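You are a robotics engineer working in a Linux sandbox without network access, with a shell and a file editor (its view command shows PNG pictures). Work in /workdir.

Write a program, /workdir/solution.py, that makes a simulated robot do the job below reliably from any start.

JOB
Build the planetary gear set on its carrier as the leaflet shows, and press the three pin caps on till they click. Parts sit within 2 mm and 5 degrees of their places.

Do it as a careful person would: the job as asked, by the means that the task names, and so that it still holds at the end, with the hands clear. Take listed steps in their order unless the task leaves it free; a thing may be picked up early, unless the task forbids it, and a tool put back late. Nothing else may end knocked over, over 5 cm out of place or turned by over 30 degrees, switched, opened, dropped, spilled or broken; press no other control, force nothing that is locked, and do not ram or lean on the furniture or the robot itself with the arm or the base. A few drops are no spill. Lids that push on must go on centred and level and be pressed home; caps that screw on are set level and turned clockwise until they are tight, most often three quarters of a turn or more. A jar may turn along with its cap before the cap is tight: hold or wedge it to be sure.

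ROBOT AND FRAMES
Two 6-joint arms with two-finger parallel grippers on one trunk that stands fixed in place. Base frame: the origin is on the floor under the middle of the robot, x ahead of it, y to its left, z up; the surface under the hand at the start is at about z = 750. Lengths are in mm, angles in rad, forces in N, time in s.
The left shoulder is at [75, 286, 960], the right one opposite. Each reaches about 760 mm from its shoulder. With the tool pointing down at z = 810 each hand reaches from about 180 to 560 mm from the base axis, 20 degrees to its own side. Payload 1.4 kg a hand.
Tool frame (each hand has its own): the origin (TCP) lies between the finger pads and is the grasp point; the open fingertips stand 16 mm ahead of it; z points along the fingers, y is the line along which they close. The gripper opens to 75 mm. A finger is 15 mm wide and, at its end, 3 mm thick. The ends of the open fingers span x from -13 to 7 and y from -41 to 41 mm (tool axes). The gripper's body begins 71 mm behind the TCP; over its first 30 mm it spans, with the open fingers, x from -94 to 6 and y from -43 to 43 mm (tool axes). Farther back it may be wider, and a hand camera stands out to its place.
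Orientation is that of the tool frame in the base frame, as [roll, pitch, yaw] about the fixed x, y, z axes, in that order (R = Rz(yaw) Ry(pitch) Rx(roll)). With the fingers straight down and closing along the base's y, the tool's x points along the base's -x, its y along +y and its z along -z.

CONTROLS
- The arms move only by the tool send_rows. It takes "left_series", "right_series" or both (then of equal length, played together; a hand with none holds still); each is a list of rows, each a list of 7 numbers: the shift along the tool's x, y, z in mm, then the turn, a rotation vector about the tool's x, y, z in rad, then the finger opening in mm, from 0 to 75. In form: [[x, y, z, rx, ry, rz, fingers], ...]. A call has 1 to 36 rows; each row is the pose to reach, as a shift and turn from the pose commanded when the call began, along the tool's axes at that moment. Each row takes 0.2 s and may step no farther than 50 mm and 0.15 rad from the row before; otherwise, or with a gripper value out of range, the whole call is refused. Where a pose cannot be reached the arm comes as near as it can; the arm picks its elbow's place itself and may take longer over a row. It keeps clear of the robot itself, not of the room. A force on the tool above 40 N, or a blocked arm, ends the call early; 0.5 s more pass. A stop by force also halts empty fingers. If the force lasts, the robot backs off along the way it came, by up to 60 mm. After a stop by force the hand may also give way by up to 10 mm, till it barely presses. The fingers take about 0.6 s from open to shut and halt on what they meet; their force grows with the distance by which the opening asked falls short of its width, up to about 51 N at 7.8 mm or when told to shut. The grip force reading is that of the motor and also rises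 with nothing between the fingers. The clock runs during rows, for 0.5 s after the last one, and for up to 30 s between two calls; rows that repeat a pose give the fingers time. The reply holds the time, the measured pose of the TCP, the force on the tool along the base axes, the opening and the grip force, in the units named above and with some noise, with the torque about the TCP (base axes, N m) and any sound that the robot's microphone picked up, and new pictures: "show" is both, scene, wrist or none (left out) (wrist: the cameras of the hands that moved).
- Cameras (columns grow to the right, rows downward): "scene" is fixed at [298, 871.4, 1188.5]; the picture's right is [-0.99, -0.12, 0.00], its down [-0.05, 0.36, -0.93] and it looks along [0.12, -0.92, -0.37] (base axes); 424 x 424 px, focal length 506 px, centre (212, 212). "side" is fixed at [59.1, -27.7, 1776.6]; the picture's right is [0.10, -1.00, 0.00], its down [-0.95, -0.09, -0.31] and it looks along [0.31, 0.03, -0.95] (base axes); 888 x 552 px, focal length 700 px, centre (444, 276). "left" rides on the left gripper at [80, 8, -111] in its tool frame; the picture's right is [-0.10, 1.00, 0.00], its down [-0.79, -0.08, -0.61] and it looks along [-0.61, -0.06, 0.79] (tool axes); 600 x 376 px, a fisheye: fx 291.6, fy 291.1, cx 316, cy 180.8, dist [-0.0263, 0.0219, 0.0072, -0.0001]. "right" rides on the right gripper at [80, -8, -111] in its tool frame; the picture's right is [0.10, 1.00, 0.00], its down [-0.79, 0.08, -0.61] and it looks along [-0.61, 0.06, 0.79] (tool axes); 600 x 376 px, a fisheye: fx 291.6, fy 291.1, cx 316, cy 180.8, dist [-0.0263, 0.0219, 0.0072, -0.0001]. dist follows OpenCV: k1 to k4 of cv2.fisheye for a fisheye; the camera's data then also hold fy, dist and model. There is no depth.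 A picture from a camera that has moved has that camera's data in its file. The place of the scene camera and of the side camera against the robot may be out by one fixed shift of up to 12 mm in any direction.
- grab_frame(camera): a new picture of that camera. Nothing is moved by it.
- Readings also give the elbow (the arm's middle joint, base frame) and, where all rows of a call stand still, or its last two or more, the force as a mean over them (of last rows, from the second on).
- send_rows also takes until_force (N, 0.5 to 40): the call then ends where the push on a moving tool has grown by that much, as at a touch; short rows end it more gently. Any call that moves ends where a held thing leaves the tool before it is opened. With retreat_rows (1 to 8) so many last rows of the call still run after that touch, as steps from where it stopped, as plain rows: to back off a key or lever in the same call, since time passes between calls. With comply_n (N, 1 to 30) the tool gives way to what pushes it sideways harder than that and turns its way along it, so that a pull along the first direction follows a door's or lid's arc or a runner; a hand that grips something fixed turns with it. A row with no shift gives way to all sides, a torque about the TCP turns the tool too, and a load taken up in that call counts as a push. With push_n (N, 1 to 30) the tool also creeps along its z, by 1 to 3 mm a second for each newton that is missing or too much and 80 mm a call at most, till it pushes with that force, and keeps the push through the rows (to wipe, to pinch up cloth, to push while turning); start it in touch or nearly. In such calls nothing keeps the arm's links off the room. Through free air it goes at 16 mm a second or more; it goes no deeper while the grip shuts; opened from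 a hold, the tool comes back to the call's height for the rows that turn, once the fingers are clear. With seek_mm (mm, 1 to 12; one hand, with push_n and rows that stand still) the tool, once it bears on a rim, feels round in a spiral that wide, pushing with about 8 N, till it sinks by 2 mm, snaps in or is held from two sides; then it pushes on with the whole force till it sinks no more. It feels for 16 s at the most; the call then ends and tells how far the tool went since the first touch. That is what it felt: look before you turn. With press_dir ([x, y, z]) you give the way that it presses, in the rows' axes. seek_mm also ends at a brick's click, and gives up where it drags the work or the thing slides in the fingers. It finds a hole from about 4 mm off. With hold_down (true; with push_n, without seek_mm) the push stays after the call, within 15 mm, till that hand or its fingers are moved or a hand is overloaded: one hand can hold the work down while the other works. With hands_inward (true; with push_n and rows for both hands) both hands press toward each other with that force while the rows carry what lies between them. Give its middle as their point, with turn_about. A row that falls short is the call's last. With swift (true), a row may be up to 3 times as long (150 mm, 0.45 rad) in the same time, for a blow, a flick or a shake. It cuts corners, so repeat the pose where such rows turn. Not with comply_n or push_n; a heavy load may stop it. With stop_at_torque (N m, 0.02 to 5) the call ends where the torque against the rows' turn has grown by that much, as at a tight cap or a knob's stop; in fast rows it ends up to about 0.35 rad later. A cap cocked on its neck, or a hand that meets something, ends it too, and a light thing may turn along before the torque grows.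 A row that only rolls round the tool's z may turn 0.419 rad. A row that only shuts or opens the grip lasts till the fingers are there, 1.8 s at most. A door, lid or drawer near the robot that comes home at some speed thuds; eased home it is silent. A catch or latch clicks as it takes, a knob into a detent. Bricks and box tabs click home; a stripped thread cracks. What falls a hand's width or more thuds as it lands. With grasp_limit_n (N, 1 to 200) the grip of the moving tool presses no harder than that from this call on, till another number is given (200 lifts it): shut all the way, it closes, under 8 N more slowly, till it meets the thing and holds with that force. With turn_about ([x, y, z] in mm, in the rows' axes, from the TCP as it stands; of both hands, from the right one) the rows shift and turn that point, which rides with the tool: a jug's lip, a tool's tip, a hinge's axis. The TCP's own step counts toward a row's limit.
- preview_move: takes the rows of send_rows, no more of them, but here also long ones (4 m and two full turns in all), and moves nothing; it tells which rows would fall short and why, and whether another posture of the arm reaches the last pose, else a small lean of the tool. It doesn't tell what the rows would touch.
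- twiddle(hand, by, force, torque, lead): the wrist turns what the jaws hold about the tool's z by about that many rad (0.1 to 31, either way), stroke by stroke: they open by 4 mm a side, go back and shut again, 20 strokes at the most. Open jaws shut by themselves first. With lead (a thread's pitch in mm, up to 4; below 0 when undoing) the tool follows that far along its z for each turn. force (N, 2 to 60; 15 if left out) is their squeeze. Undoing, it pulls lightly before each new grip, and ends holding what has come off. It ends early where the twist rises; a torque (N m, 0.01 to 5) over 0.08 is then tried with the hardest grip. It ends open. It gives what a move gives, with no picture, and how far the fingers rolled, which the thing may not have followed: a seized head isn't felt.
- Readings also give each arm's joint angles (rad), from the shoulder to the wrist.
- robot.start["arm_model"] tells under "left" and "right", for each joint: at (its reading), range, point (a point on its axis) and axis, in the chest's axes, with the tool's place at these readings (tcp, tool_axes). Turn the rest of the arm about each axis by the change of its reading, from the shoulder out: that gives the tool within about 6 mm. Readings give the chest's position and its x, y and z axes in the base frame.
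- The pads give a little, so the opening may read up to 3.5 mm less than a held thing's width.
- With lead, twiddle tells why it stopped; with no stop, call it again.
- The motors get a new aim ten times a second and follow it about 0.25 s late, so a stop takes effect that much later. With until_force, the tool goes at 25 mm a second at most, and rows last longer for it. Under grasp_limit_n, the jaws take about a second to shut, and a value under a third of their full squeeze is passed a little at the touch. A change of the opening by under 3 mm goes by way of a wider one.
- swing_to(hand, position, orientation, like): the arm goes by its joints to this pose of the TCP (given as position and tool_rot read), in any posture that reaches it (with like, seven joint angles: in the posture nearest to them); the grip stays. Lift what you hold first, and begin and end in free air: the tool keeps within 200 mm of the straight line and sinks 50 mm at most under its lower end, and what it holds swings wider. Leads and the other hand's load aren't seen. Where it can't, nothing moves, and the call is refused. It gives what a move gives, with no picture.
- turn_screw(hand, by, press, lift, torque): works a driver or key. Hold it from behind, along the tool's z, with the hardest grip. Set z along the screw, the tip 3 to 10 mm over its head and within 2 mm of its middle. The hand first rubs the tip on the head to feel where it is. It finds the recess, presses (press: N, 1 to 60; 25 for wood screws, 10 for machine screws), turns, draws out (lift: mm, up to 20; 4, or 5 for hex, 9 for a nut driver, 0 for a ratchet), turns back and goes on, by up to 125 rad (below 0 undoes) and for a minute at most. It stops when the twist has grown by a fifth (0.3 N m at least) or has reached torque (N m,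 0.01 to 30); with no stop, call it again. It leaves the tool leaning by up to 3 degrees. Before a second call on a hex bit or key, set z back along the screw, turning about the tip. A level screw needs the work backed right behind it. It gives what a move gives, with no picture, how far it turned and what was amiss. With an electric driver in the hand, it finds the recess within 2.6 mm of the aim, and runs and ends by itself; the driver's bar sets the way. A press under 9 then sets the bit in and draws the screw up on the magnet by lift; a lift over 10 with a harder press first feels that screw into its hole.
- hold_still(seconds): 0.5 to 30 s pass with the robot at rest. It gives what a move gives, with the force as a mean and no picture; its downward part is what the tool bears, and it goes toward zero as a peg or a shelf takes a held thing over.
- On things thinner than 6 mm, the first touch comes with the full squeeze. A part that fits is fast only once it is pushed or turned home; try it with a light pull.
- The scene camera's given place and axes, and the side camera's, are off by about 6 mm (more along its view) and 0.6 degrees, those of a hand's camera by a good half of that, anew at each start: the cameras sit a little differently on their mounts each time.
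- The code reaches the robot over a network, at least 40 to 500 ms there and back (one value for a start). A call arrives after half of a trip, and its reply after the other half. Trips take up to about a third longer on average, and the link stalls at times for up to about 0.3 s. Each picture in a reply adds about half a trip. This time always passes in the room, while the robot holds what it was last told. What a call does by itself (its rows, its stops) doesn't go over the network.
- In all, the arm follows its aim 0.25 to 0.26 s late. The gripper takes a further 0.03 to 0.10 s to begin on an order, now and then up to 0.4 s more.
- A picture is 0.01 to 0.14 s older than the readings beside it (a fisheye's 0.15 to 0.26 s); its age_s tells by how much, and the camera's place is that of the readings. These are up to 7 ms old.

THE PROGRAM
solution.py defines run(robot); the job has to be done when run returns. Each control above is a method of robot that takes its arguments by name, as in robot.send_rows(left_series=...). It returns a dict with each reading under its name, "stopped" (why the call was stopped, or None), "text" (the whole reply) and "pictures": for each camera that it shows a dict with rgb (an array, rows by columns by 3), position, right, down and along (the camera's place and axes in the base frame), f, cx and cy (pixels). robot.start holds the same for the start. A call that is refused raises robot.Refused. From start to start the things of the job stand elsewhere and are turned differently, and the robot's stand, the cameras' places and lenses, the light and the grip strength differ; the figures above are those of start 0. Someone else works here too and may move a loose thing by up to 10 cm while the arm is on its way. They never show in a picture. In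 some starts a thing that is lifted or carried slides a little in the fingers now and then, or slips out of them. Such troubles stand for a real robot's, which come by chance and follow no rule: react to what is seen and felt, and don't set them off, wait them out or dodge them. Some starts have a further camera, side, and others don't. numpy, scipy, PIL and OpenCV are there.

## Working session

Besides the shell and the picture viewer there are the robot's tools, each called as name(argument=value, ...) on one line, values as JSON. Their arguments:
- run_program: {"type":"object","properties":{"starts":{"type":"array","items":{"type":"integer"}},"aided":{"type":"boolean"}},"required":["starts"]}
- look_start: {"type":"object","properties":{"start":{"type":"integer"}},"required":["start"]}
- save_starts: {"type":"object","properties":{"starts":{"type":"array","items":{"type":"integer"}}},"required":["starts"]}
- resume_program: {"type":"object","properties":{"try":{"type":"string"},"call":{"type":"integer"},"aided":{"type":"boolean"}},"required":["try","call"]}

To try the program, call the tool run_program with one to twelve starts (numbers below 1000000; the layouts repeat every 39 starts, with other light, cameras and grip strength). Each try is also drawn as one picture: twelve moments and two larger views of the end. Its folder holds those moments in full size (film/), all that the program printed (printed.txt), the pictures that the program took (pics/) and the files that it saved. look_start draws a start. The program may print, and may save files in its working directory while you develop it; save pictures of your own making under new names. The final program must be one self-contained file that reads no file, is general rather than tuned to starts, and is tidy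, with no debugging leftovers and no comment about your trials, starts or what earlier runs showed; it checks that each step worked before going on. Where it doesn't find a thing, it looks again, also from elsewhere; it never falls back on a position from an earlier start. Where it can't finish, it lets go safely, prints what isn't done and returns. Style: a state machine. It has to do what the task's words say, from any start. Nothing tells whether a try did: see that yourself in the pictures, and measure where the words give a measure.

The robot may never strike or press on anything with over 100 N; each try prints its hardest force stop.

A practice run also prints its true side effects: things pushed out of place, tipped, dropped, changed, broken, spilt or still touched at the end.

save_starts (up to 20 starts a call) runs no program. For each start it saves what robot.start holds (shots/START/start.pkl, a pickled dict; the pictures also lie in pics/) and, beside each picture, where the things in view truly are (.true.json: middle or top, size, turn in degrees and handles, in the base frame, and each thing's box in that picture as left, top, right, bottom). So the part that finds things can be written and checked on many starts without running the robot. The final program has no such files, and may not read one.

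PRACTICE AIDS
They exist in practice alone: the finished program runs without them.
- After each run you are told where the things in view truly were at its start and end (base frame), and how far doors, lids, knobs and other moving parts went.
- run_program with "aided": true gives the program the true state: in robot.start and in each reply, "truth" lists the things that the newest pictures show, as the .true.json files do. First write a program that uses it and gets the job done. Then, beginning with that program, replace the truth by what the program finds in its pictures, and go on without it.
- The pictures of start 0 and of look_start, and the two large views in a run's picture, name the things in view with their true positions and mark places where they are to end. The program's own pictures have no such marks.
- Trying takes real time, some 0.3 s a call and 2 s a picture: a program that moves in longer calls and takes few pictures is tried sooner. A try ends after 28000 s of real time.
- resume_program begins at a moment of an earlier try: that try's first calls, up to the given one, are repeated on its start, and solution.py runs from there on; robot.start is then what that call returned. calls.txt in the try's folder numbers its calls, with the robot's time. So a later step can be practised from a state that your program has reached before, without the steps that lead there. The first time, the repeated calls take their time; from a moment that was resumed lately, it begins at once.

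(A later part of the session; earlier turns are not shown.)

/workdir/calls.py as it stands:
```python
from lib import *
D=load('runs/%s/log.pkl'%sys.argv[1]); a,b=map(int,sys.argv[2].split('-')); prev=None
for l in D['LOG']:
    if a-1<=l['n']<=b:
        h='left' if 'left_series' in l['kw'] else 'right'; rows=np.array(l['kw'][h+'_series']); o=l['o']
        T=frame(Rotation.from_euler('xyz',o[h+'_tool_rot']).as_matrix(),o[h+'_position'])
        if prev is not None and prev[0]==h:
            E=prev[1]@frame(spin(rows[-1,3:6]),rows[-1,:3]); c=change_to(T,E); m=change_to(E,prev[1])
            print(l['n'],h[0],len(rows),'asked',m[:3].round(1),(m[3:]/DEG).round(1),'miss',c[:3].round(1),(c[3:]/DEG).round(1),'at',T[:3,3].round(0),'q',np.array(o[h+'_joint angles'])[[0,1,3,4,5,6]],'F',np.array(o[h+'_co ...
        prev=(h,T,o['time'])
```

run_program(starts=[285,299,300,309,311,301,290,277])

```text
start 285: the program ran to its end; ended at 1777 s after 713 calls; force stops 0; side effects: none; picture: runs/025_start285/film.png
truly, at the start (base frame, mm): pinion washer middle [428.0, -91.0, 756.0], turned -90.0 degrees; needle bearing middle [477.0, -158.0, 760.0], turned -23.0 degrees; planet pinion middle [514.0, -106.0, 760.0], turned 28.0 degrees; pinion washer middle [519.0, -213.0, 751.0], turned -111.0 degrees; needle bearing middle [398.0, -40.0, 760.0], turned -52.0 degrees; planet pinion middle [312.0, -48.0, 760.0], turned -80.0 degrees; pinion washer middle [381.0, -227.0, 751.0], turned -105.0 degrees; needle bearing middle [321.0, -187.0, 760.0], turned 124.0 degrees; planet pinion middle [289.0, -136.0, 760.0], turned -173.0 degrees; sun pinion middle [342.0, 237.0, 773.0], turned 69.0 degrees; ring gear middle [550.0, 180.0, 759.0], turned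 -20.0 degrees; carrier spider middle [362.0, 107.0, 758.0], turned 149.0 degrees; pin cap middle [720.0, -206.0, 755.0], turned 33.0 degrees; pin cap middle [637.0, -167.0, 755.0], turned 15.0 degrees; pin cap middle [616.0, -246.0, 755.0], turned -11.0 degrees; red plug middle [360.0, -462.0, 758.0], turned 0.0 degrees
truly, at the end (base frame, mm): pinion washer middle [466.0, 31.0, 781.0], turned -84.0 degrees; needle bearing middle [495.0, -18.0, 792.0], turned -31.0 degrees; planet pinion middle [495.0, -18.0, 792.0], turned 94.0 degrees; pinion washer middle [523.0, 31.0, 781.0], turned -78.0 degrees; needle bearing middle [523.0, 31.0, 792.0], turned -34.0 degrees; planet pinion middle [523.0, 30.0, 792.0], turned -113.0 degrees; pinion washer middle [494.0, -18.0, 781.0], turned -172.0 degrees; needle bearing middle [466.0, 32.0, 792.0], turned 123.0 degrees; planet pinion middle [467.0, 32.0, 792.0], turned -158.0 degrees; sun pinion middle [494.0, 15.0, 805.0], turned 43.0 degrees; ring gear middle [494.0, 15.0, 789.0], turned -8.0 degrees; carrier spider middle [487.0, 19.0, 810.0], turned 150.0 degrees; pin cap middle [494.0, -18.0, 812.0], turned 144.0 degrees; pin cap middle [523.0, 31.0, 812.0], turned 36.0 degrees; pin cap middle [466.0, 32.0, 812.0], turned 58.0 degrees; red plug middle [360.0, -462.0, 758.0], turned 0.0 degrees
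Setback: the washer is no longer there
left to do 0 real 1885

start 299: the program ran to its end; ended at 1901 s after 788 calls; force stops 0; side effects: none; picture: runs/025_start299/film.png
truly, at the start (base frame, mm): pinion washer middle [318.0, -40.0, 751.0], turned -100.0 degrees; needle bearing middle [517.0, -53.0, 760.0], turned 140.0 degrees; planet pinion middle [551.0, 32.0, 760.0], turned -89.0 degrees; pinion washer middle [259.0, -60.0, 751.0], turned -66.0 degrees; needle bearing middle [330.0, 150.0, 760.0], turned 170.0 degrees; planet pinion middle [436.0, -12.0, 760.0], turned -96.0 degrees; pinion washer middle [374.0, -176.0, 753.0], turned -61.0 degrees; needle bearing middle [462.0, -70.0, 760.0], turned -51.0 degrees; planet pinion middle [312.0, -175.0, 760.0], turned 164.0 degrees; sun pinion middle [264.0, 167.0, 773.0], turned 13.0 degrees; ring gear middle [458.0, 307.0, 759.0], turned -87.0 degrees; carrier spider middle [313.0, 352.0, 758.0], turned 121.0 degrees; pin cap middle [312.0, -83.0, 755.0], turned 44.0 degrees; pin cap middle [271.0, 113.0, 755.0], turned 48.0 degrees; pin cap middle [715.0, -92.0, 755.0], turned -28.0 degrees; planet carrier middle [445.0, 115.0, 786.0], turned -90.0 degrees
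truly, at the end (base frame, mm): pinion washer middle [474.0, 132.0, 781.0], turned -72.0 degrees; needle bearing middle [473.0, 132.0, 792.0], turned -173.0 degrees; planet pinion middle [444.0, 83.0, 792.0], turned -154.0 degrees; pinion washer middle [445.0, 83.0, 781.0], turned -47.0 degrees; needle bearing middle [445.0, 83.0, 792.0], turned 172.0 degrees; planet pinion middle [473.0, 133.0, 792.0], turned -49.0 degrees; pinion washer middle [417.0, 132.0, 781.0], turned -61.0 degrees; needle bearing middle [417.0, 132.0, 792.0], turned -48.0 degrees; planet pinion middle [417.0, 132.0, 792.0], turned -173.0 degrees; sun pinion middle [445.0, 116.0, 805.0], turned 59.0 degrees; ring gear middle [443.0, 117.0, 789.0], turned -71.0 degrees; carrier spider middle [438.0, 120.0, 810.0], turned 150.0 degrees; pin cap middle [474.0, 132.0, 812.0], turned 113.0 degrees; pin cap middle [416.0, 132.0, 812.0], turned 57.0 degrees; pin cap middle [445.0, 83.0, 812.0], turned -10.0 degrees; red plug middle [310.0, -362.0, 758.0], turned 0.0 degrees
The ring stays 2.0 mm off the carrier's axis
left to do 0 real 2082

start 300: the program ran to its end; ended at 1860 s after 742 calls; force stops 0; side effects: none; picture: runs/025_start300/film.png
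truly, at the start (base frame, mm): pinion washer middle [382.0, -139.0, 751.0], turned -63.0 degrees; needle bearing middle [488.0, -204.0, 760.0], turned -116.0 degrees; planet pinion middle [387.0, -315.0, 760.0], turned 81.0 degrees; pinion washer middle [375.0, -80.0, 751.0], turned -126.0 degrees; needle bearing middle [472.0, -245.0, 760.0], turned 106.0 degrees; planet pinion middle [536.0, -304.0, 760.0], turned -172.0 degrees; pinion washer middle [443.0, -288.0, 751.0], turned -76.0 degrees; needle bearing middle [583.0, -59.0, 760.0], turned 0.0 degrees; planet pinion middle [586.0, -183.0, 760.0], turned -28.0 degrees; sun pinion middle [313.0, 6.0, 773.0], turned -147.0 degrees; ring gear middle [432.0, 168.0, 759.0], turned -160.0 degrees; carrier spider middle [454.0, 313.0, 758.0], turned 117.0 degrees; pin cap middle [648.0, 15.0, 755.0], turned -149.0 degrees; pin cap middle [643.0, -31.0, 755.0], turned -82.0 degrees; pin cap middle [526.0, -180.0, 755.0], turned -105.0 degrees; planet carrier middle [495.0, 15.0, 786.0], turned -90.0 degrees
truly, at the end (base frame, mm): pinion washer middle [468.0, 35.0, 781.0], turned -49.0 degrees; needle bearing middle [525.0, 28.0, 792.0], turned -85.0 degrees; planet pinion middle [524.0, 29.0, 792.0], turned 128.0 degrees; pinion washer middle [525.0, 28.0, 781.0], turned -75.0 degrees; needle bearing middle [468.0, 35.0, 792.0], turned 136.0 degrees; planet pinion middle [491.0, -18.0, 792.0], turned -88.0 degrees; pinion washer middle [491.0, -17.0, 781.0], turned -5.0 degrees; needle bearing middle [491.0, -17.0, 792.0], turned 13.0 degrees; planet pinion middle [469.0, 36.0, 792.0], turned -51.0 degrees; sun pinion middle [494.0, 15.0, 805.0], turned -120.0 degrees; ring gear middle [495.0, 14.0, 789.0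], turned -137.0 degrees; carrier spider middle [488.0, 20.0, 810.0], turned 143.0 degrees; pin cap middle [491.0, -17.0, 812.0], turned -90.0 degrees; pin cap middle [468.0, 35.0, 812.0], turned -12.0 degrees; pin cap middle [525.0, 28.0, 812.0], turned -96.0 degrees; red plug middle [360.0, -462.0, 758.0], turned 0.0 degrees
left to do 0 real 2282

start 309: the program ran to its end; ended at 1678 s after 658 calls; force stops 0; side effects: none; picture: runs/025_start309/film.png
truly, at the start (base frame, mm): pinion washer middle [341.0, -43.0, 751.0], turned -113.0 degrees; needle bearing middle [300.0, -26.0, 760.0], turned -166.0 degrees; planet pinion middle [449.0, -304.0, 760.0], turned -162.0 degrees; pinion washer middle [494.0, -211.0, 751.0], turned -87.0 degrees; needle bearing middle [309.0, -125.0, 760.0], turned -67.0 degrees; planet pinion middle [639.0, 58.0, 760.0], turned -137.0 degrees; pinion washer middle [331.0, -183.0, 751.0], turned -82.0 degrees; needle bearing middle [387.0, -109.0, 760.0], turned -175.0 degrees; planet pinion middle [509.0, -123.0, 760.0], turned 177.0 degrees; sun pinion middle [442.0, 165.0, 773.0], turned -154.0 degrees; ring gear middle [598.0, 296.0, 759.0], turned 94.0 degrees; carrier spider middle [445.0, 275.0, 758.0], turned -55.0 degrees; pin cap middle [490.0, -71.0, 755.0], turned -120.0 degrees; pin cap middle [328.0, 71.0, 755.0], turned 121.0 degrees; pin cap middle [343.0, -222.0, 755.0], turned -166.0 degrees; planet carrier middle [495.0, 15.0, 786.0], turned -90.0 degrees
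truly, at the end (base frame, mm): pinion washer middle [467.0, 32.0, 781.0], turned -83.0 degrees; needle bearing middle [523.0, 32.0, 792.0], turned -169.0 degrees; planet pinion middle [467.0, 32.0, 792.0], turned 166.0 degrees; pinion washer middle [494.0, -17.0, 781.0], turned -31.0 degrees; needle bearing middle [467.0, 32.0, 792.0], turned -47.0 degrees; planet pinion middle [494.0, -17.0, 792.0], turned 139.0 degrees; pinion washer middle [524.0, 32.0, 781.0], turned -86.0 degrees; needle bearing middle [494.0, -17.0, 792.0], turned 150.0 degrees; planet pinion middle [523.0, 32.0, 792.0], turned 169.0 degrees; sun pinion middle [495.0, 16.0, 805.0], turned -165.0 degrees; ring gear middle [494.0, 17.0, 789.0], turned 64.0 degrees; carrier spider middle [495.0, 7.0, 810.0], turned -91.0 degrees; pin cap middle [494.0, -18.0, 812.0], turned -120.0 degrees; pin cap middle [466.0, 32.0, 812.0], turned 131.0 degrees; pin cap middle [524.0, 31.0, 812.0], turned -74.0 degrees; red plug middle [360.0, -462.0, 758.0], turned 0.0 degrees
The ring stays 2.3 mm off the carrier's axis
left to do 0 real 1879

start 311: the program ran to its end; ended at 1112 s after 472 calls; force stops 0; side effects: sun pinion on the floor; picture: runs/025_start311/film.png
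truly, at the start (base frame, mm): pinion washer middle [493.0, -169.0, 751.0], turned -104.0 degrees; needle bearing middle [368.0, 50.0, 760.0], turned 148.0 degrees; planet pinion middle [356.0, -38.0, 760.0], turned 121.0 degrees; pinion washer middle [557.0, -113.0, 751.0], turned -104.0 degrees; needle bearing middle [605.0, -256.0, 760.0], turned 37.0 degrees; planet pinion middle [613.0, 102.0, 760.0], turned 26.0 degrees; pinion washer middle [473.0, -239.0, 751.0], turned -123.0 degrees; needle bearing middle [333.0, -192.0, 760.0], turned 113.0 degrees; planet pinion middle [377.0, -369.0, 760.0], turned -34.0 degrees; sun pinion middle [338.0, 258.0, 773.0], turned -117.0 degrees; ring gear middle [556.0, 231.0, 759.0], turned -98.0 degrees; carrier spider middle [418.0, 163.0, 758.0], turned 153.0 degrees; pin cap middle [615.0, 54.0, 755.0], turned 157.0 degrees; pin cap middle [386.0, -316.0, 755.0], turned -15.0 degrees; pin cap middle [457.0, -70.0, 755.0], turned -35.0 degrees; red plug middle [360.0, -462.0, 758.0], turned 0.0 degrees
truly, at the end (base frame, mm): pinion washer middle [523.0, 32.0, 781.0], turned -47.0 degrees; needle bearing middle [523.0, 32.0, 792.0], turned 138.0 degrees; planet pinion middle [356.0, -38.0, 760.0], turned 121.0 degrees; pinion washer middle [466.0, 32.0, 781.0], turned -74.0 degrees; needle bearing middle [495.0, -18.0, 792.0], turned 57.0 degrees; planet pinion middle [613.0, 102.0, 760.0], turned 26.0 degrees; pinion washer middle [495.0, -18.0, 781.0], turned -53.0 degrees; needle bearing middle [466.0, 31.0, 792.0], turned 142.0 degrees; planet pinion middle [377.0, -369.0, 760.0], turned -34.0 degrees; sun pinion middle [78.0, 253.0, 18.0], turned -130.0 degrees; ring gear middle [556.0, 231.0, 759.0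], turned -98.0 degrees; carrier spider middle [418.0, 163.0, 758.0], turned 153.0 degrees; pin cap middle [615.0, 54.0, 755.0], turned 157.0 degrees; pin cap middle [386.0, -316.0, 755.0], turned -15.0 degrees; pin cap middle [457.0, -70.0, 755.0], turned -35.0 degrees; red plug middle [360.0, -462.0, 758.0], turned 0.0 degrees
Setback: stopped in row 9 (left hand): the held thing left the tool; the commanded pose is now the measured one
left to do 9 real 997

start 301: the program ran to its end; ended at 1953 s after 756 calls; force stops 0; side effects: none; picture: runs/025_start301/film.png
truly, at the start (base frame, mm): pinion washer middle [374.0, -21.0, 751.0], turned -112.0 degrees; needle bearing middle [602.0, 99.0, 760.0], turned -126.0 degrees; planet pinion middle [627.0, -60.0, 760.0], turned -168.0 degrees; pinion washer middle [498.0, -69.0, 751.0], turned -104.0 degrees; needle bearing middle [462.0, -184.0, 760.0], turned 104.0 degrees; planet pinion middle [366.0, -189.0, 760.0], turned 171.0 degrees; pinion washer middle [510.0, -232.0, 751.0], turned -115.0 degrees; needle bearing middle [589.0, -180.0, 760.0], turned -133.0 degrees; planet pinion middle [398.0, 52.0, 760.0], turned 126.0 degrees; sun pinion middle [379.0, 305.0, 773.0], turned -69.0 degrees; ring gear middle [554.0, 233.0, 759.0], turned -63.0 degrees; carrier spider middle [327.0, 190.0, 758.0], turned 178.0 degrees; pin cap middle [506.0, -287.0, 755.0], turned -51.0 degrees; pin cap middle [460.0, -314.0, 755.0], turned -56.0 degrees; pin cap middle [591.0, 6.0, 755.0], turned 67.0 degrees; planet carrier middle [495.0, 65.0, 786.0], turned -90.0 degrees
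truly, at the end (base frame, mm): pinion washer middle [523.0, 82.0, 781.0], turned -69.0 degrees; needle bearing middle [495.0, 32.0, 792.0], turned -117.0 degrees; planet pinion middle [496.0, 32.0, 792.0], turned -97.0 degrees; pinion washer middle [466.0, 81.0, 781.0], turned -49.0 degrees; needle bearing middle [523.0, 82.0, 792.0], turned 176.0 degrees; planet pinion middle [466.0, 81.0, 792.0], turned -146.0 degrees; pinion washer middle [495.0, 32.0, 781.0], turned -63.0 degrees; needle bearing middle [466.0, 81.0, 792.0], turned -112.0 degrees; planet pinion middle [522.0, 81.0, 792.0], turned -170.0 degrees; sun pinion middle [495.0, 65.0, 805.0], turned -82.0 degrees; ring gear middle [496.0, 64.0, 789.0], turned -114.0 degrees; carrier spider middle [495.0, 57.0, 810.0], turned -89.0 degrees; pin cap middle [466.0, 81.0, 812.0], turned 19.0 degrees; pin cap middle [523.0, 82.0, 812.0], turned 74.0 degrees; pin cap middle [495.0, 32.0, 812.0], turned 117.0 degrees; red plug middle [360.0, -412.0, 758.0], turned 0.0 degrees
The ring stays 1.3 mm off the carrier's axis
left to do 0 real 1991

start 290: the program ran to its end; ended at 1555 s after 648 calls; force stops 0; side effects: none; picture: runs/025_start290/film.png
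truly, at the start (base frame, mm): pinion washer middle [510.0, -165.0, 751.0], turned -128.0 degrees; needle bearing middle [428.0, -208.0, 760.0], turned 62.0 degrees; planet pinion middle [574.0, 8.0, 760.0], turned -87.0 degrees; pinion washer middle [506.0, -82.0, 751.0], turned -110.0 degrees; needle bearing middle [333.0, -225.0, 760.0], turned 167.0 degrees; planet pinion middle [291.0, -23.0, 760.0], turned -82.0 degrees; pinion washer middle [456.0, -136.0, 751.0], turned -52.0 degrees; needle bearing middle [419.0, -384.0, 760.0], turned 15.0 degrees; planet pinion middle [541.0, -223.0, 760.0], turned 23.0 degrees; sun pinion middle [290.0, -82.0, 773.0], turned -157.0 degrees; ring gear middle [315.0, 161.0, 759.0], turned 104.0 degrees; carrier spider middle [326.0, 304.0, 758.0], turned 78.0 degrees; pin cap middle [258.0, -160.0, 755.0], turned 129.0 degrees; pin cap middle [381.0, -327.0, 755.0], turned -142.0 degrees; pin cap middle [443.0, -249.0, 755.0], turned -108.0 degrees; planet carrier middle [445.0, 15.0, 786.0], turned -90.0 degrees
truly, at the end (base frame, mm): pinion washer middle [416.0, 32.0, 781.0], turned -48.0 degrees; needle bearing middle [473.0, 31.0, 792.0], turned 113.0 degrees; planet pinion middle [416.0, 31.0, 792.0], turned -92.0 degrees; pinion washer middle [444.0, -18.0, 781.0], turned -71.0 degrees; needle bearing middle [416.0, 31.0, 792.0], turned -171.0 degrees; planet pinion middle [473.0, 31.0, 792.0], turned 5.0 degrees; pinion washer middle [473.0, 31.0, 781.0], turned -35.0 degrees; needle bearing middle [444.0, -18.0, 792.0], turned 101.0 degrees; planet pinion middle [445.0, -17.0, 792.0], turned 97.0 degrees; sun pinion middle [445.0, 15.0, 805.0], turned -147.0 degrees; ring gear middle [444.0, 15.0, 789.0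], turned 60.0 degrees; carrier spider middle [437.0, 19.0, 810.0], turned 150.0 degrees; pin cap middle [473.0, 31.0, 812.0], turned -142.0 degrees; pin cap middle [416.0, 32.0, 812.0], turned -161.0 degrees; pin cap middle [444.0, -18.0, 812.0], turned -29.0 degrees; red plug middle [310.0, -462.0, 758.0], turned 0.0 degrees
left to do 0 real 1770

start 277: the program ran to its end; ended at 1901 s after 756 calls; force stops 0; side effects: none; picture: runs/025_start277/film.png
truly, at the start (base frame, mm): pinion washer middle [265.0, -14.0, 751.0], turned -51.0 degrees; needle bearing middle [346.0, 141.0, 760.0], turned -80.0 degrees; planet pinion middle [259.0, -277.0, 760.0], turned -153.0 degrees; pinion washer middle [420.0, -188.0, 751.0], turned -92.0 degrees; needle bearing middle [449.0, -299.0, 760.0], turned 89.0 degrees; planet pinion middle [515.0, -235.0, 760.0], turned -177.0 degrees; pinion washer middle [321.0, -148.0, 751.0], turned -78.0 degrees; needle bearing middle [315.0, 25.0, 760.0], turned 89.0 degrees; planet pinion middle [578.0, 5.0, 760.0], turned -112.0 degrees; sun pinion middle [270.0, -74.0, 773.0], turned 127.0 degrees; ring gear middle [538.0, 248.0, 759.0], turned 0.0 degrees; carrier spider middle [334.0, 301.0, 758.0], turned 21.0 degrees; pin cap middle [458.0, -87.0, 755.0], turned 67.0 degrees; pin cap middle [335.0, 210.0, 755.0], turned 172.0 degrees; pin cap middle [470.0, -161.0, 755.0], turned -82.0 degrees; planet carrier middle [445.0, 65.0, 786.0], turned -90.0 degrees
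truly, at the end (base frame, mm): pinion washer middle [445.0, 32.0, 781.0], turned -61.0 degrees; planet pinion middle [444.0, 32.0, 792.0], turned -135.0 degrees; pinion washer middle [473.0, 82.0, 781.0], turned -2.0 degrees; needle bearing middle [444.0, 32.0, 792.0], turned 146.0 degrees; planet pinion middle [473.0, 83.0, 792.0], turned -74.0 degrees; pinion washer middle [416.0, 82.0, 781.0], turned -47.0 degrees; planet pinion middle [415.0, 81.0, 792.0], turned -73.0 degrees; sun pinion middle [445.0, 65.0, 805.0], turned 142.0 degrees; ring gear middle [445.0, 65.0, 789.0], turned -53.0 degrees; carrier spider middle [445.0, 57.0, 810.0], turned -90.0 degrees; pin cap middle [445.0, 32.0, 812.0], turned 127.0 degrees; pin cap middle [473.0, 82.0, 812.0], turned -148.0 degrees; pin cap middle [416.0, 82.0, 812.0], turned -32.0 degrees; red plug middle [310.0, -412.0, 758.0], turned 0.0 degrees; yellow plug middle [355.0, -412.0, 758.0], turned 0.0 degrees; blue plug middle [400.0, -412.0, 758.0], turned 0.0 degrees
left to do 0 real 2133
```

```bash
cd /workdir; for s in 285 299 300 309 301 290 277; do echo == $s; grep -E "RING|pushed" runs/025_start$s/notes.txt | cut -c1-200; done; grep -n "STEP 6" -A22 runs/025_start311/notes.txt | cut -c1-220
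```

```text
== 285
513 * RING [-1.74  0.68  0.  ]
521 pushed [ 2.56 -1.45  2.64] way [-0.93  0.36  0.  ] lead [ 29.88 -16.65  12.52] [-6.2  3.5 -0.1]
529 * RING [ 0.42 -0.08  0.  ]
== 299
552 * RING [-0.99  1.2   0.  ]
559 pushed [ 5.38 -1.71  2.92] way [-0.64  0.77  0.  ] lead [ 23.58 -19.5    8.67] [-4.2  3.8  0.2]
566 * RING [ 0.65 -1.53  0.  ]
572 pushed [-5.19  4.65 -4.33] way [ 0.39 -0.92  0.  ] lead [-22.24  39.55  -2.76] [ 0.  -6.3 -1.3]
579 * RING [-1.21  1.1   0.  ]
586 pushed [ 6.49 -1.36  3.85] way [-0.74  0.67  0.  ] lead [ 39.64 -25.41  15.93] [-5.6  5.8  0.6]
593 * RING [ 0.8  -1.28  0.  ]
601 pushed [-6.68  3.34 -5.99] way [ 0.53 -0.85  0.  ] lead [-36.94  49.07  -1.63] [ 8.5 -9.5 -1.7]
608 * RING [-1.61  1.19  0.  ]
== 300
490 * RING [-0.89  0.04  0.  ]
497 pushed [ 2.55 -2.89  0.77] way [-1.    0.04  0.  ] lead [31.95 -3.48  8.44] [-6.7  0.9 -0.3]
504 * RING [-0.03 -0.48  0.  ]
== 309
465 * RING [-1.6   1.23  0.  ]
473 pushed [ 4.13 -0.93  2.49] way [-0.79  0.61  0.  ] lead [ 29.5  -20.35  13.49] [-2.5  2.5  1. ]
480 * RING [ 1.43 -0.48  0.  ]
488 pushed [-6.74  1.55 -3.47] way [ 0.95 -0.32  0.  ] lead [-46.31  14.27  -9.17] [ 7.4 -2.1  0.9]
496 * RING [-1.84  1.28  0.  ]
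503 pushed [ 5.77 -0.8   5.46] way [-0.82  0.57  0.  ] lead [ 42.29 -27.09  19.51] [-6.9  4.4 -0.4]
510 * RING [ 0.41 -0.77  0.  ]
518 pushed [-5.88  7.21 -0.06] way [ 0.47 -0.88  0.  ] lead [-26.46  43.43   4.19] [ 2.2 -7.1 -0.3]
526 * RING [-1.67  1.65  0.  ]
== 301
554 * RING [-1.86  0.61  0.  ]
561 pushed [ 2.74 -2.43  2.97] way [-0.95  0.31  0.  ] lead [ 31.98 -14.54  10.06] [-6.   0.5  2.1]
569 * RING [ 1.25 -0.12  0.  ]
== 290
513 * RING [-0.32  0.42  0.  ]
== 277
536 * RING [1.3  0.44 0.  ]
543 pushed [-4.41  0.32 -5.87] way [0.95 0.32 0.  ] lead [-30.24  -6.87   0.37] [-1.2  2.3 -2.1]
550 * RING [ 0.52 -0.49  0.  ]
557 pushed [-0.77  3.13 -3.9 ] way [ 0.73 -0.68  0.  ] lead [-28.22  30.66  -4.72] [ 7.6 -6.8 -1.1]
564 * RING [ 0.03 -0.05  0.  ]
278:307 * STEP 6 sun [329.55 263.14 750.  ] left lean 20 pick 350 put 320 cost 1.8 
279-309 pregrasp sun [ 0.42  0.19 -0.11] 0.67 1.00
280-310 descend [ 1.64 -0.05 29.03] [-0.04 -0.26 -0.05] lead [-0.49  0.01  0.  ] lag 0.0 [0.9 0.3 0.5]
281-311 descend [ 0.94 -0.15 22.23] [-0.07 -0.38 -0.05] lead [-0.28  0.04  0.  ] lag 0.0 [0.8 0.3 0.5]
282-312 descend [-0.86  0.55 13.23] [-0.1   0.4   0.04] lead [ 0.26 -0.17  0.  ] lag 0.0 [-0.2 -0.8 -0.1]
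283-313 descend [ 0.64 -0.05  7.73] [-0.05  0.15 -0.15] lead [-0.19  0.01 -1.5 ] lag 1.5 [-0.3  0.   0.6]
284-314 descend [0.54 0.05 0.83] [-0.11 -0.13 -0.09] lead [-0.16 -0.02  0.  ] lag 0.0 [ 0.1 -0.2  1.1]
285-315 descend [ 0.04 -0.05 -2.17] [-0.09 -0.02  0.08] lead [-0.01  0.01  0.  ] lag 0.0 [0.1 0.8 0.5]
286-316 gripped 21.1 [-0.12 -0.21 -2.29] held [12.56  0.   41.46]
287-317 gauge [-0.45 -0.13  0.15] [-0.15 -0.37  0.06] 0.49 0.62
288-320 gauge [-0.39 -0.23  0.12] [-0.06 -0.35  0.04] 0.57 0.62
289-320 STATE place
290-321     {} heard: thud, thud, thud | stopped in row 9 (left hand): the held thing left the tool; the commanded pose is now the measured one
291-321 SETBACK stopped in row 9 (left hand): the held thing left the tool; the commanded pose is now the measured one
292-321 STATE recover
293-322 STATE choose
294-322 STATE search
295-322 * SEARCH sun [430.59 168.21 750.  ]
296-329 STATE choose
297-329 STATE search
298-329 * SEARCH sun [329.55 263.14 750.  ]
299-335 STATE choose
300-335 * SURVEY for sun
```

View /workdir/runs/025_start311/film.png

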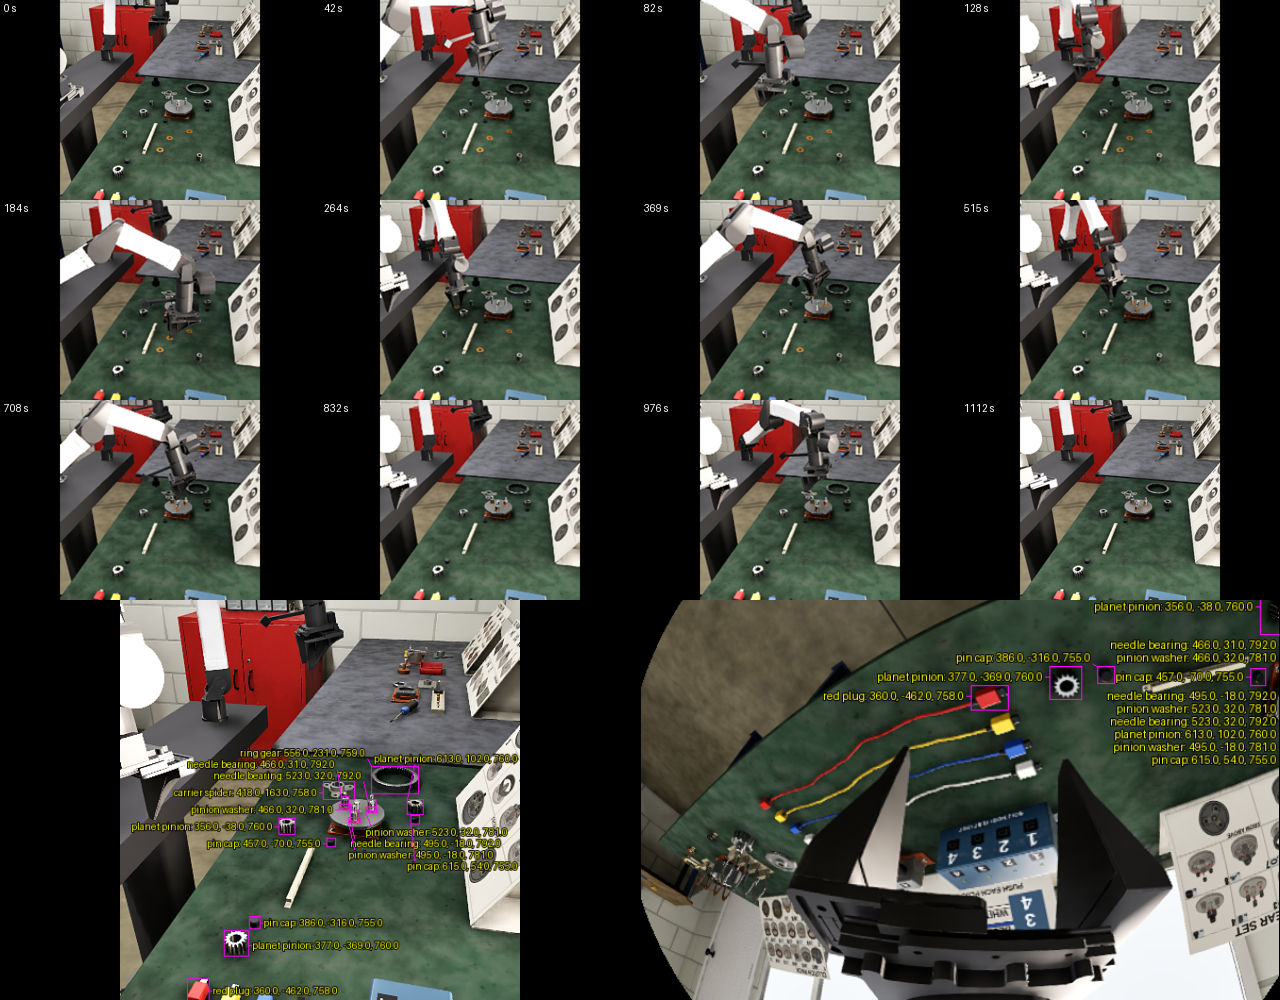

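```bash
cd /workdir; ls runs | wc -l; grep -H -E "left the tool|slipped out|SLID" runs/0[12]*/notes.txt | grep -v SETBACK.stopped | cut -c1-170; python3 calls.py 025_start311 316-322
```

```text
72
runs/017_start88/notes.txt:86     {} stopped in row 9 (left hand): the held thing left the tool; the commanded pose is now the measured one
runs/017_start88/notes.txt:350     {} stopped in row 8 (left hand): the held thing left the tool; the commanded pose is now the measured one
runs/017_start88/notes.txt:433     {} heard: thud | stopped in row 11 (left hand): the held thing left the tool; the commanded pose is now the measured one
runs/017_start90/notes.txt:373     {} stopped in row 4 (right hand): the held thing left the tool; the commanded pose is now the measured one
runs/017_start90/notes.txt:373 SETBACK the planet has slipped out
runs/017_start90/notes.txt:614     {} stopped in row 10 (right hand): the held thing left the tool; the commanded pose is now the measured one
runs/018_start118/notes.txt:152     {'show': 'wrist'} stopped in row 1 (left hand): the held thing left the tool; the commanded pose is now the measured one
runs/018_start118/notes.txt:157 SETBACK the washer has slipped out
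runs/018_start120/notes.txt:252 * SLID
runs/018_start146/notes.txt:249 * SLID
runs/021_start198/notes.txt:487 * SLID
runs/021_start198/notes.txt:544 * SLID
runs/021_start198/notes.txt:601     {} stopped in row 3 (left hand): the held thing left the tool; the commanded pose is now the measured one
runs/021_start224/notes.txt:266 * SLID
runs/021_start232/notes.txt:415     {} stopped in row 9 (left hand): the held thing left the tool; the commanded pose is now the measured one
runs/024_start242/notes.txt:108     {} heard: thud | stopped in row 8 (left hand): the held thing left the tool; the commanded pose is now the measured one
runs/024_start253/notes.txt:122 SETBACK the washer has slipped out
runs/024_start253/notes.txt:457 * SLID
runs/024_start256/notes.txt:482     {} stopped in row 7 (right hand): the held thing left the tool; the commanded pose is now the measured one
runs/024_start257/notes.txt:407 SETBACK the planet has slipped out
runs/024_start268/notes.txt:516     {} stops so far: 2, the hardest at 40 N | stopped in row 8 (left hand): the held thing left the tool; the commanded pose is now the me
runs/025_start311/notes.txt:321     {} heard: thud, thud, thud | stopped in row 9 (left hand): the held thing left the tool; the commanded pose is now the measured one
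316 l 2 asked [0. 0. 0.] [0. 0. 0.] miss [-0.2 -0.2 -0.1] [-0.  -0.  -0.1] at [337. 256. 794.] q [ 0.17  0.15  2.5   0.1   1.57 -0.07] F [0.1 0.4 1.2] w 21.1 dt 1.3
317 l 1 asked [0. 0. 0.] [0. 0. 0.] miss [0. 0. 0.] [0.  0.  0.1] at [337. 256. 794.] q [ 0.17  0.15  2.5   0.1   1.57 -0.07] F [-0.5 -0.5  1. ] w 21.1 dt 0.9
318 l 1 asked [ 0.1 -0.1 -0.3] [ 0. -0. -0.] miss [0.  0.2 0.3] [-0.  0.  0.] at [337. 256. 794.] q [ 0.16  0.15  2.5   0.1   1.57 -0.07] F [-0.7  0.1  2.6] w 21.1 dt 1.0
319 l 5 asked [-0.  0. 25.] [0. 0. 0.] miss [-6.6  1.3 -6.3] [ 0.2  1.4 -0. ] at [330. 258. 813.] q [ 0.16  0.08  2.47  0.22  1.57 -0.07] F [-1.4  0.1 -3. ] w 21.1 dt 1.6
320 l 1 asked [0. 0. 0.] [0. 0. 0.] miss [ 0.  -0.2  0. ] [0. 0. 0.] at [330. 258. 813.] q [ 0.16  0.08  2.47  0.22  1.57 -0.07] F [ 0.2  0.7 -2.5] w 21.1 dt 0.9
321 l 13 asked [ 157.4 -246.9   60.7] [ -0.5  -0.1 -30. ] miss [-50.  146.   50.2] [ 0.1 -1.4 16.2] at [438. 157. 924.] q [ 0.37  0.32  1.68  0.74  1.56 -0.1 ] F [1.8 1.  0.8] w 0.0 dt 2.6
322 l 2 asked [0. 0. 0.] [0. 0. 0.] miss [-0.9  1.6 -0.3] [0.  0.1 0.1] at [437. 158. 924.] q [ 0.37  0.32  1.68  0.74  1.56 -0.1 ] F [ 0.5 -0.2  0.9] w 10.0 dt 1.1
```

```bash
cd /workdir; cat calls.py; cat > slips.py <<'E'
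import glob,re,subprocess
for f in sorted(glob.glob('runs/0[12]*/notes.txt')):
    step=None;state=None;last=-9
    for l in open(f):
        if '* STEP' in l: step=l.split('STEP')[1].strip()[:75]
        if 'STATE' in l: state=l.split()[-1]
        if ('left the tool' in l and 'SETBACK' not in l) or 'has slipped' in l:
            n=int(l.split()[0])
            if n-last<8: continue
            last=n
            run=f.split('/')[1]
            o=subprocess.run(['python3','calls.py',run,f'{n}-{n}'],capture_output=True,text=True).stdout.strip()
            print(run,n,state,step,'|',re.findall(r'at \[.*?\]',o),re.findall(r'asked \[.*?\]',o),'thud' in l)
E
python3 slips.py; ls runs | cut -c1-3 | sort | uniq -c
```

```text
from lib import *
D=load('runs/%s/log.pkl'%sys.argv[1]); a,b=map(int,sys.argv[2].split('-')); prev=None
for l in D['LOG']:
    if a-1<=l['n']<=b:
        h='left' if 'left_series' in l['kw'] else 'right'; rows=np.array(l['kw'][h+'_series']); o=l['o']
        T=frame(Rotation.from_euler('xyz',o[h+'_tool_rot']).as_matrix(),o[h+'_position'])
        if prev is not None and prev[0]==h:
            E=prev[1]@frame(spin(rows[-1,3:6]),rows[-1,:3]); c=change_to(T,E); m=change_to(E,prev[1])
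            print(l['n'],h[0],len(rows),'asked',m[:3].round(1),(m[3:]/DEG).round(1),'miss',c[:3].round(1),(c[3:]/DEG).round(1),'at',T[:3,3].round(0),'q',np.array(o[h+'_joint angles'])[[0,1,3,4,5,6]],'F',np.array(o[h+'_contact_force']),'w',o[h+'_width'],'dt %.1f'%(o['time']-prev[2]))
        prev=(h,T,o['time'])
017_start88 86 place 0 washer [480.15   2.71 749.77] left lean 20 pick 320 put 350 cost 4.7 | ['at [488. 120. 875.]'] ['asked [ -6.2 187.5  61.3]'] False
017_start88 350 place 6 sun [588.62 169.42 750.  ] left lean 30 pick 350 put 340 cost 4.0 | ['at [448. 165. 881.]'] ['asked [-134.7    1.6   73.3]'] False
017_start88 433 place 8 planet [ 253.72 -128.83  750.  ] left lean 10 pick 290 put 330 cost 0.5 | ['at [386.  33. 881.]'] ['asked [163.7 313.8  60.5]'] True
017_start90 373 pick 7 planet [ 502.41 -111.99  750.  ] right lean 30 pick 20 put 30 cost 4.0 | ['at [508. -99. 800.]'] ['asked [ 0.  0. 22.]'] False
017_start90 614 set_aside 11 spider [357.59  97.62 750.  ] right lean 20 pick 30 put 31 cost 2.3 | ['at [347. 116. 804.]'] ['asked [-143.5   85.5  -36.6]'] False
018_start118 152 set_aside 10 washer [367.25  90.48 750.18] left lean 0 pick 330 put 350 cost 2.9 | ['at [378.  70. 794.]'] ['asked [0. 0. 0.]'] False
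021_start198 601 place 12 cap [327.52 -86.65 750.  ] left lean 0 pick 300 put 50 cost 3.1 | ['at [312. -92. 804.]'] ['asked [154.7 172.6  58.7]'] False
021_start232 415 place 9 planet [206.69 -64.93 750.  ] left lean -10 pick 320 put 290 cost 1.6 | ['at [331.   1. 871.]'] ['asked [180.7 147.4  63.5]'] False
024_start242 108 place 0 washer [479.53 -99.62 750.24] left lean 30 pick 320 put 10 cost 7.0 | ['at [488. -63. 866.]'] ['asked [ 58.8 195.3  60.6]'] True
024_start253 122 pick 1 washer [ 228.62 -138.01  750.42] right lean 0 pick 70 put 100 cost 3.3 | ['at [ 229. -118.  788.]'] ['asked [ 0.1  0.1 25. ]'] False
024_start256 482 set_aside 9 planet [ 296.56 -219.86  750.  ] right lean 0 pick 20 put 60 cost 0.0 via | ['at [ 332. -171.  880.]'] ['asked [ 11.  297.6   0.8]'] False
024_start257 407 pick 8 planet [ 530.26 -202.26  750.  ] right lean 10 pick 10 put 330 cost 0.9 | ['at [ 524. -197.  788.]'] ['asked [-0. -0. 25.]'] False
024_start268 516 place 9 planet [310.85 -26.88 750.  ] left lean 10 pick 310 put 280 cost 0.7 | ['at [399.  13. 874.]'] ['asked [171.7 105.6  62.5]'] False
025_start311 321 place 6 sun [329.55 263.14 750.  ] left lean 20 pick 350 put 320 cost 1.8 | ['at [438. 157. 924.]'] ['asked [ 157.4 -246.9   60.7]'] True
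     10 016
     12 017
     12 018
      2 019
      2 020
     12 021
      1 022
      1 023
     12 024
      8 025
```

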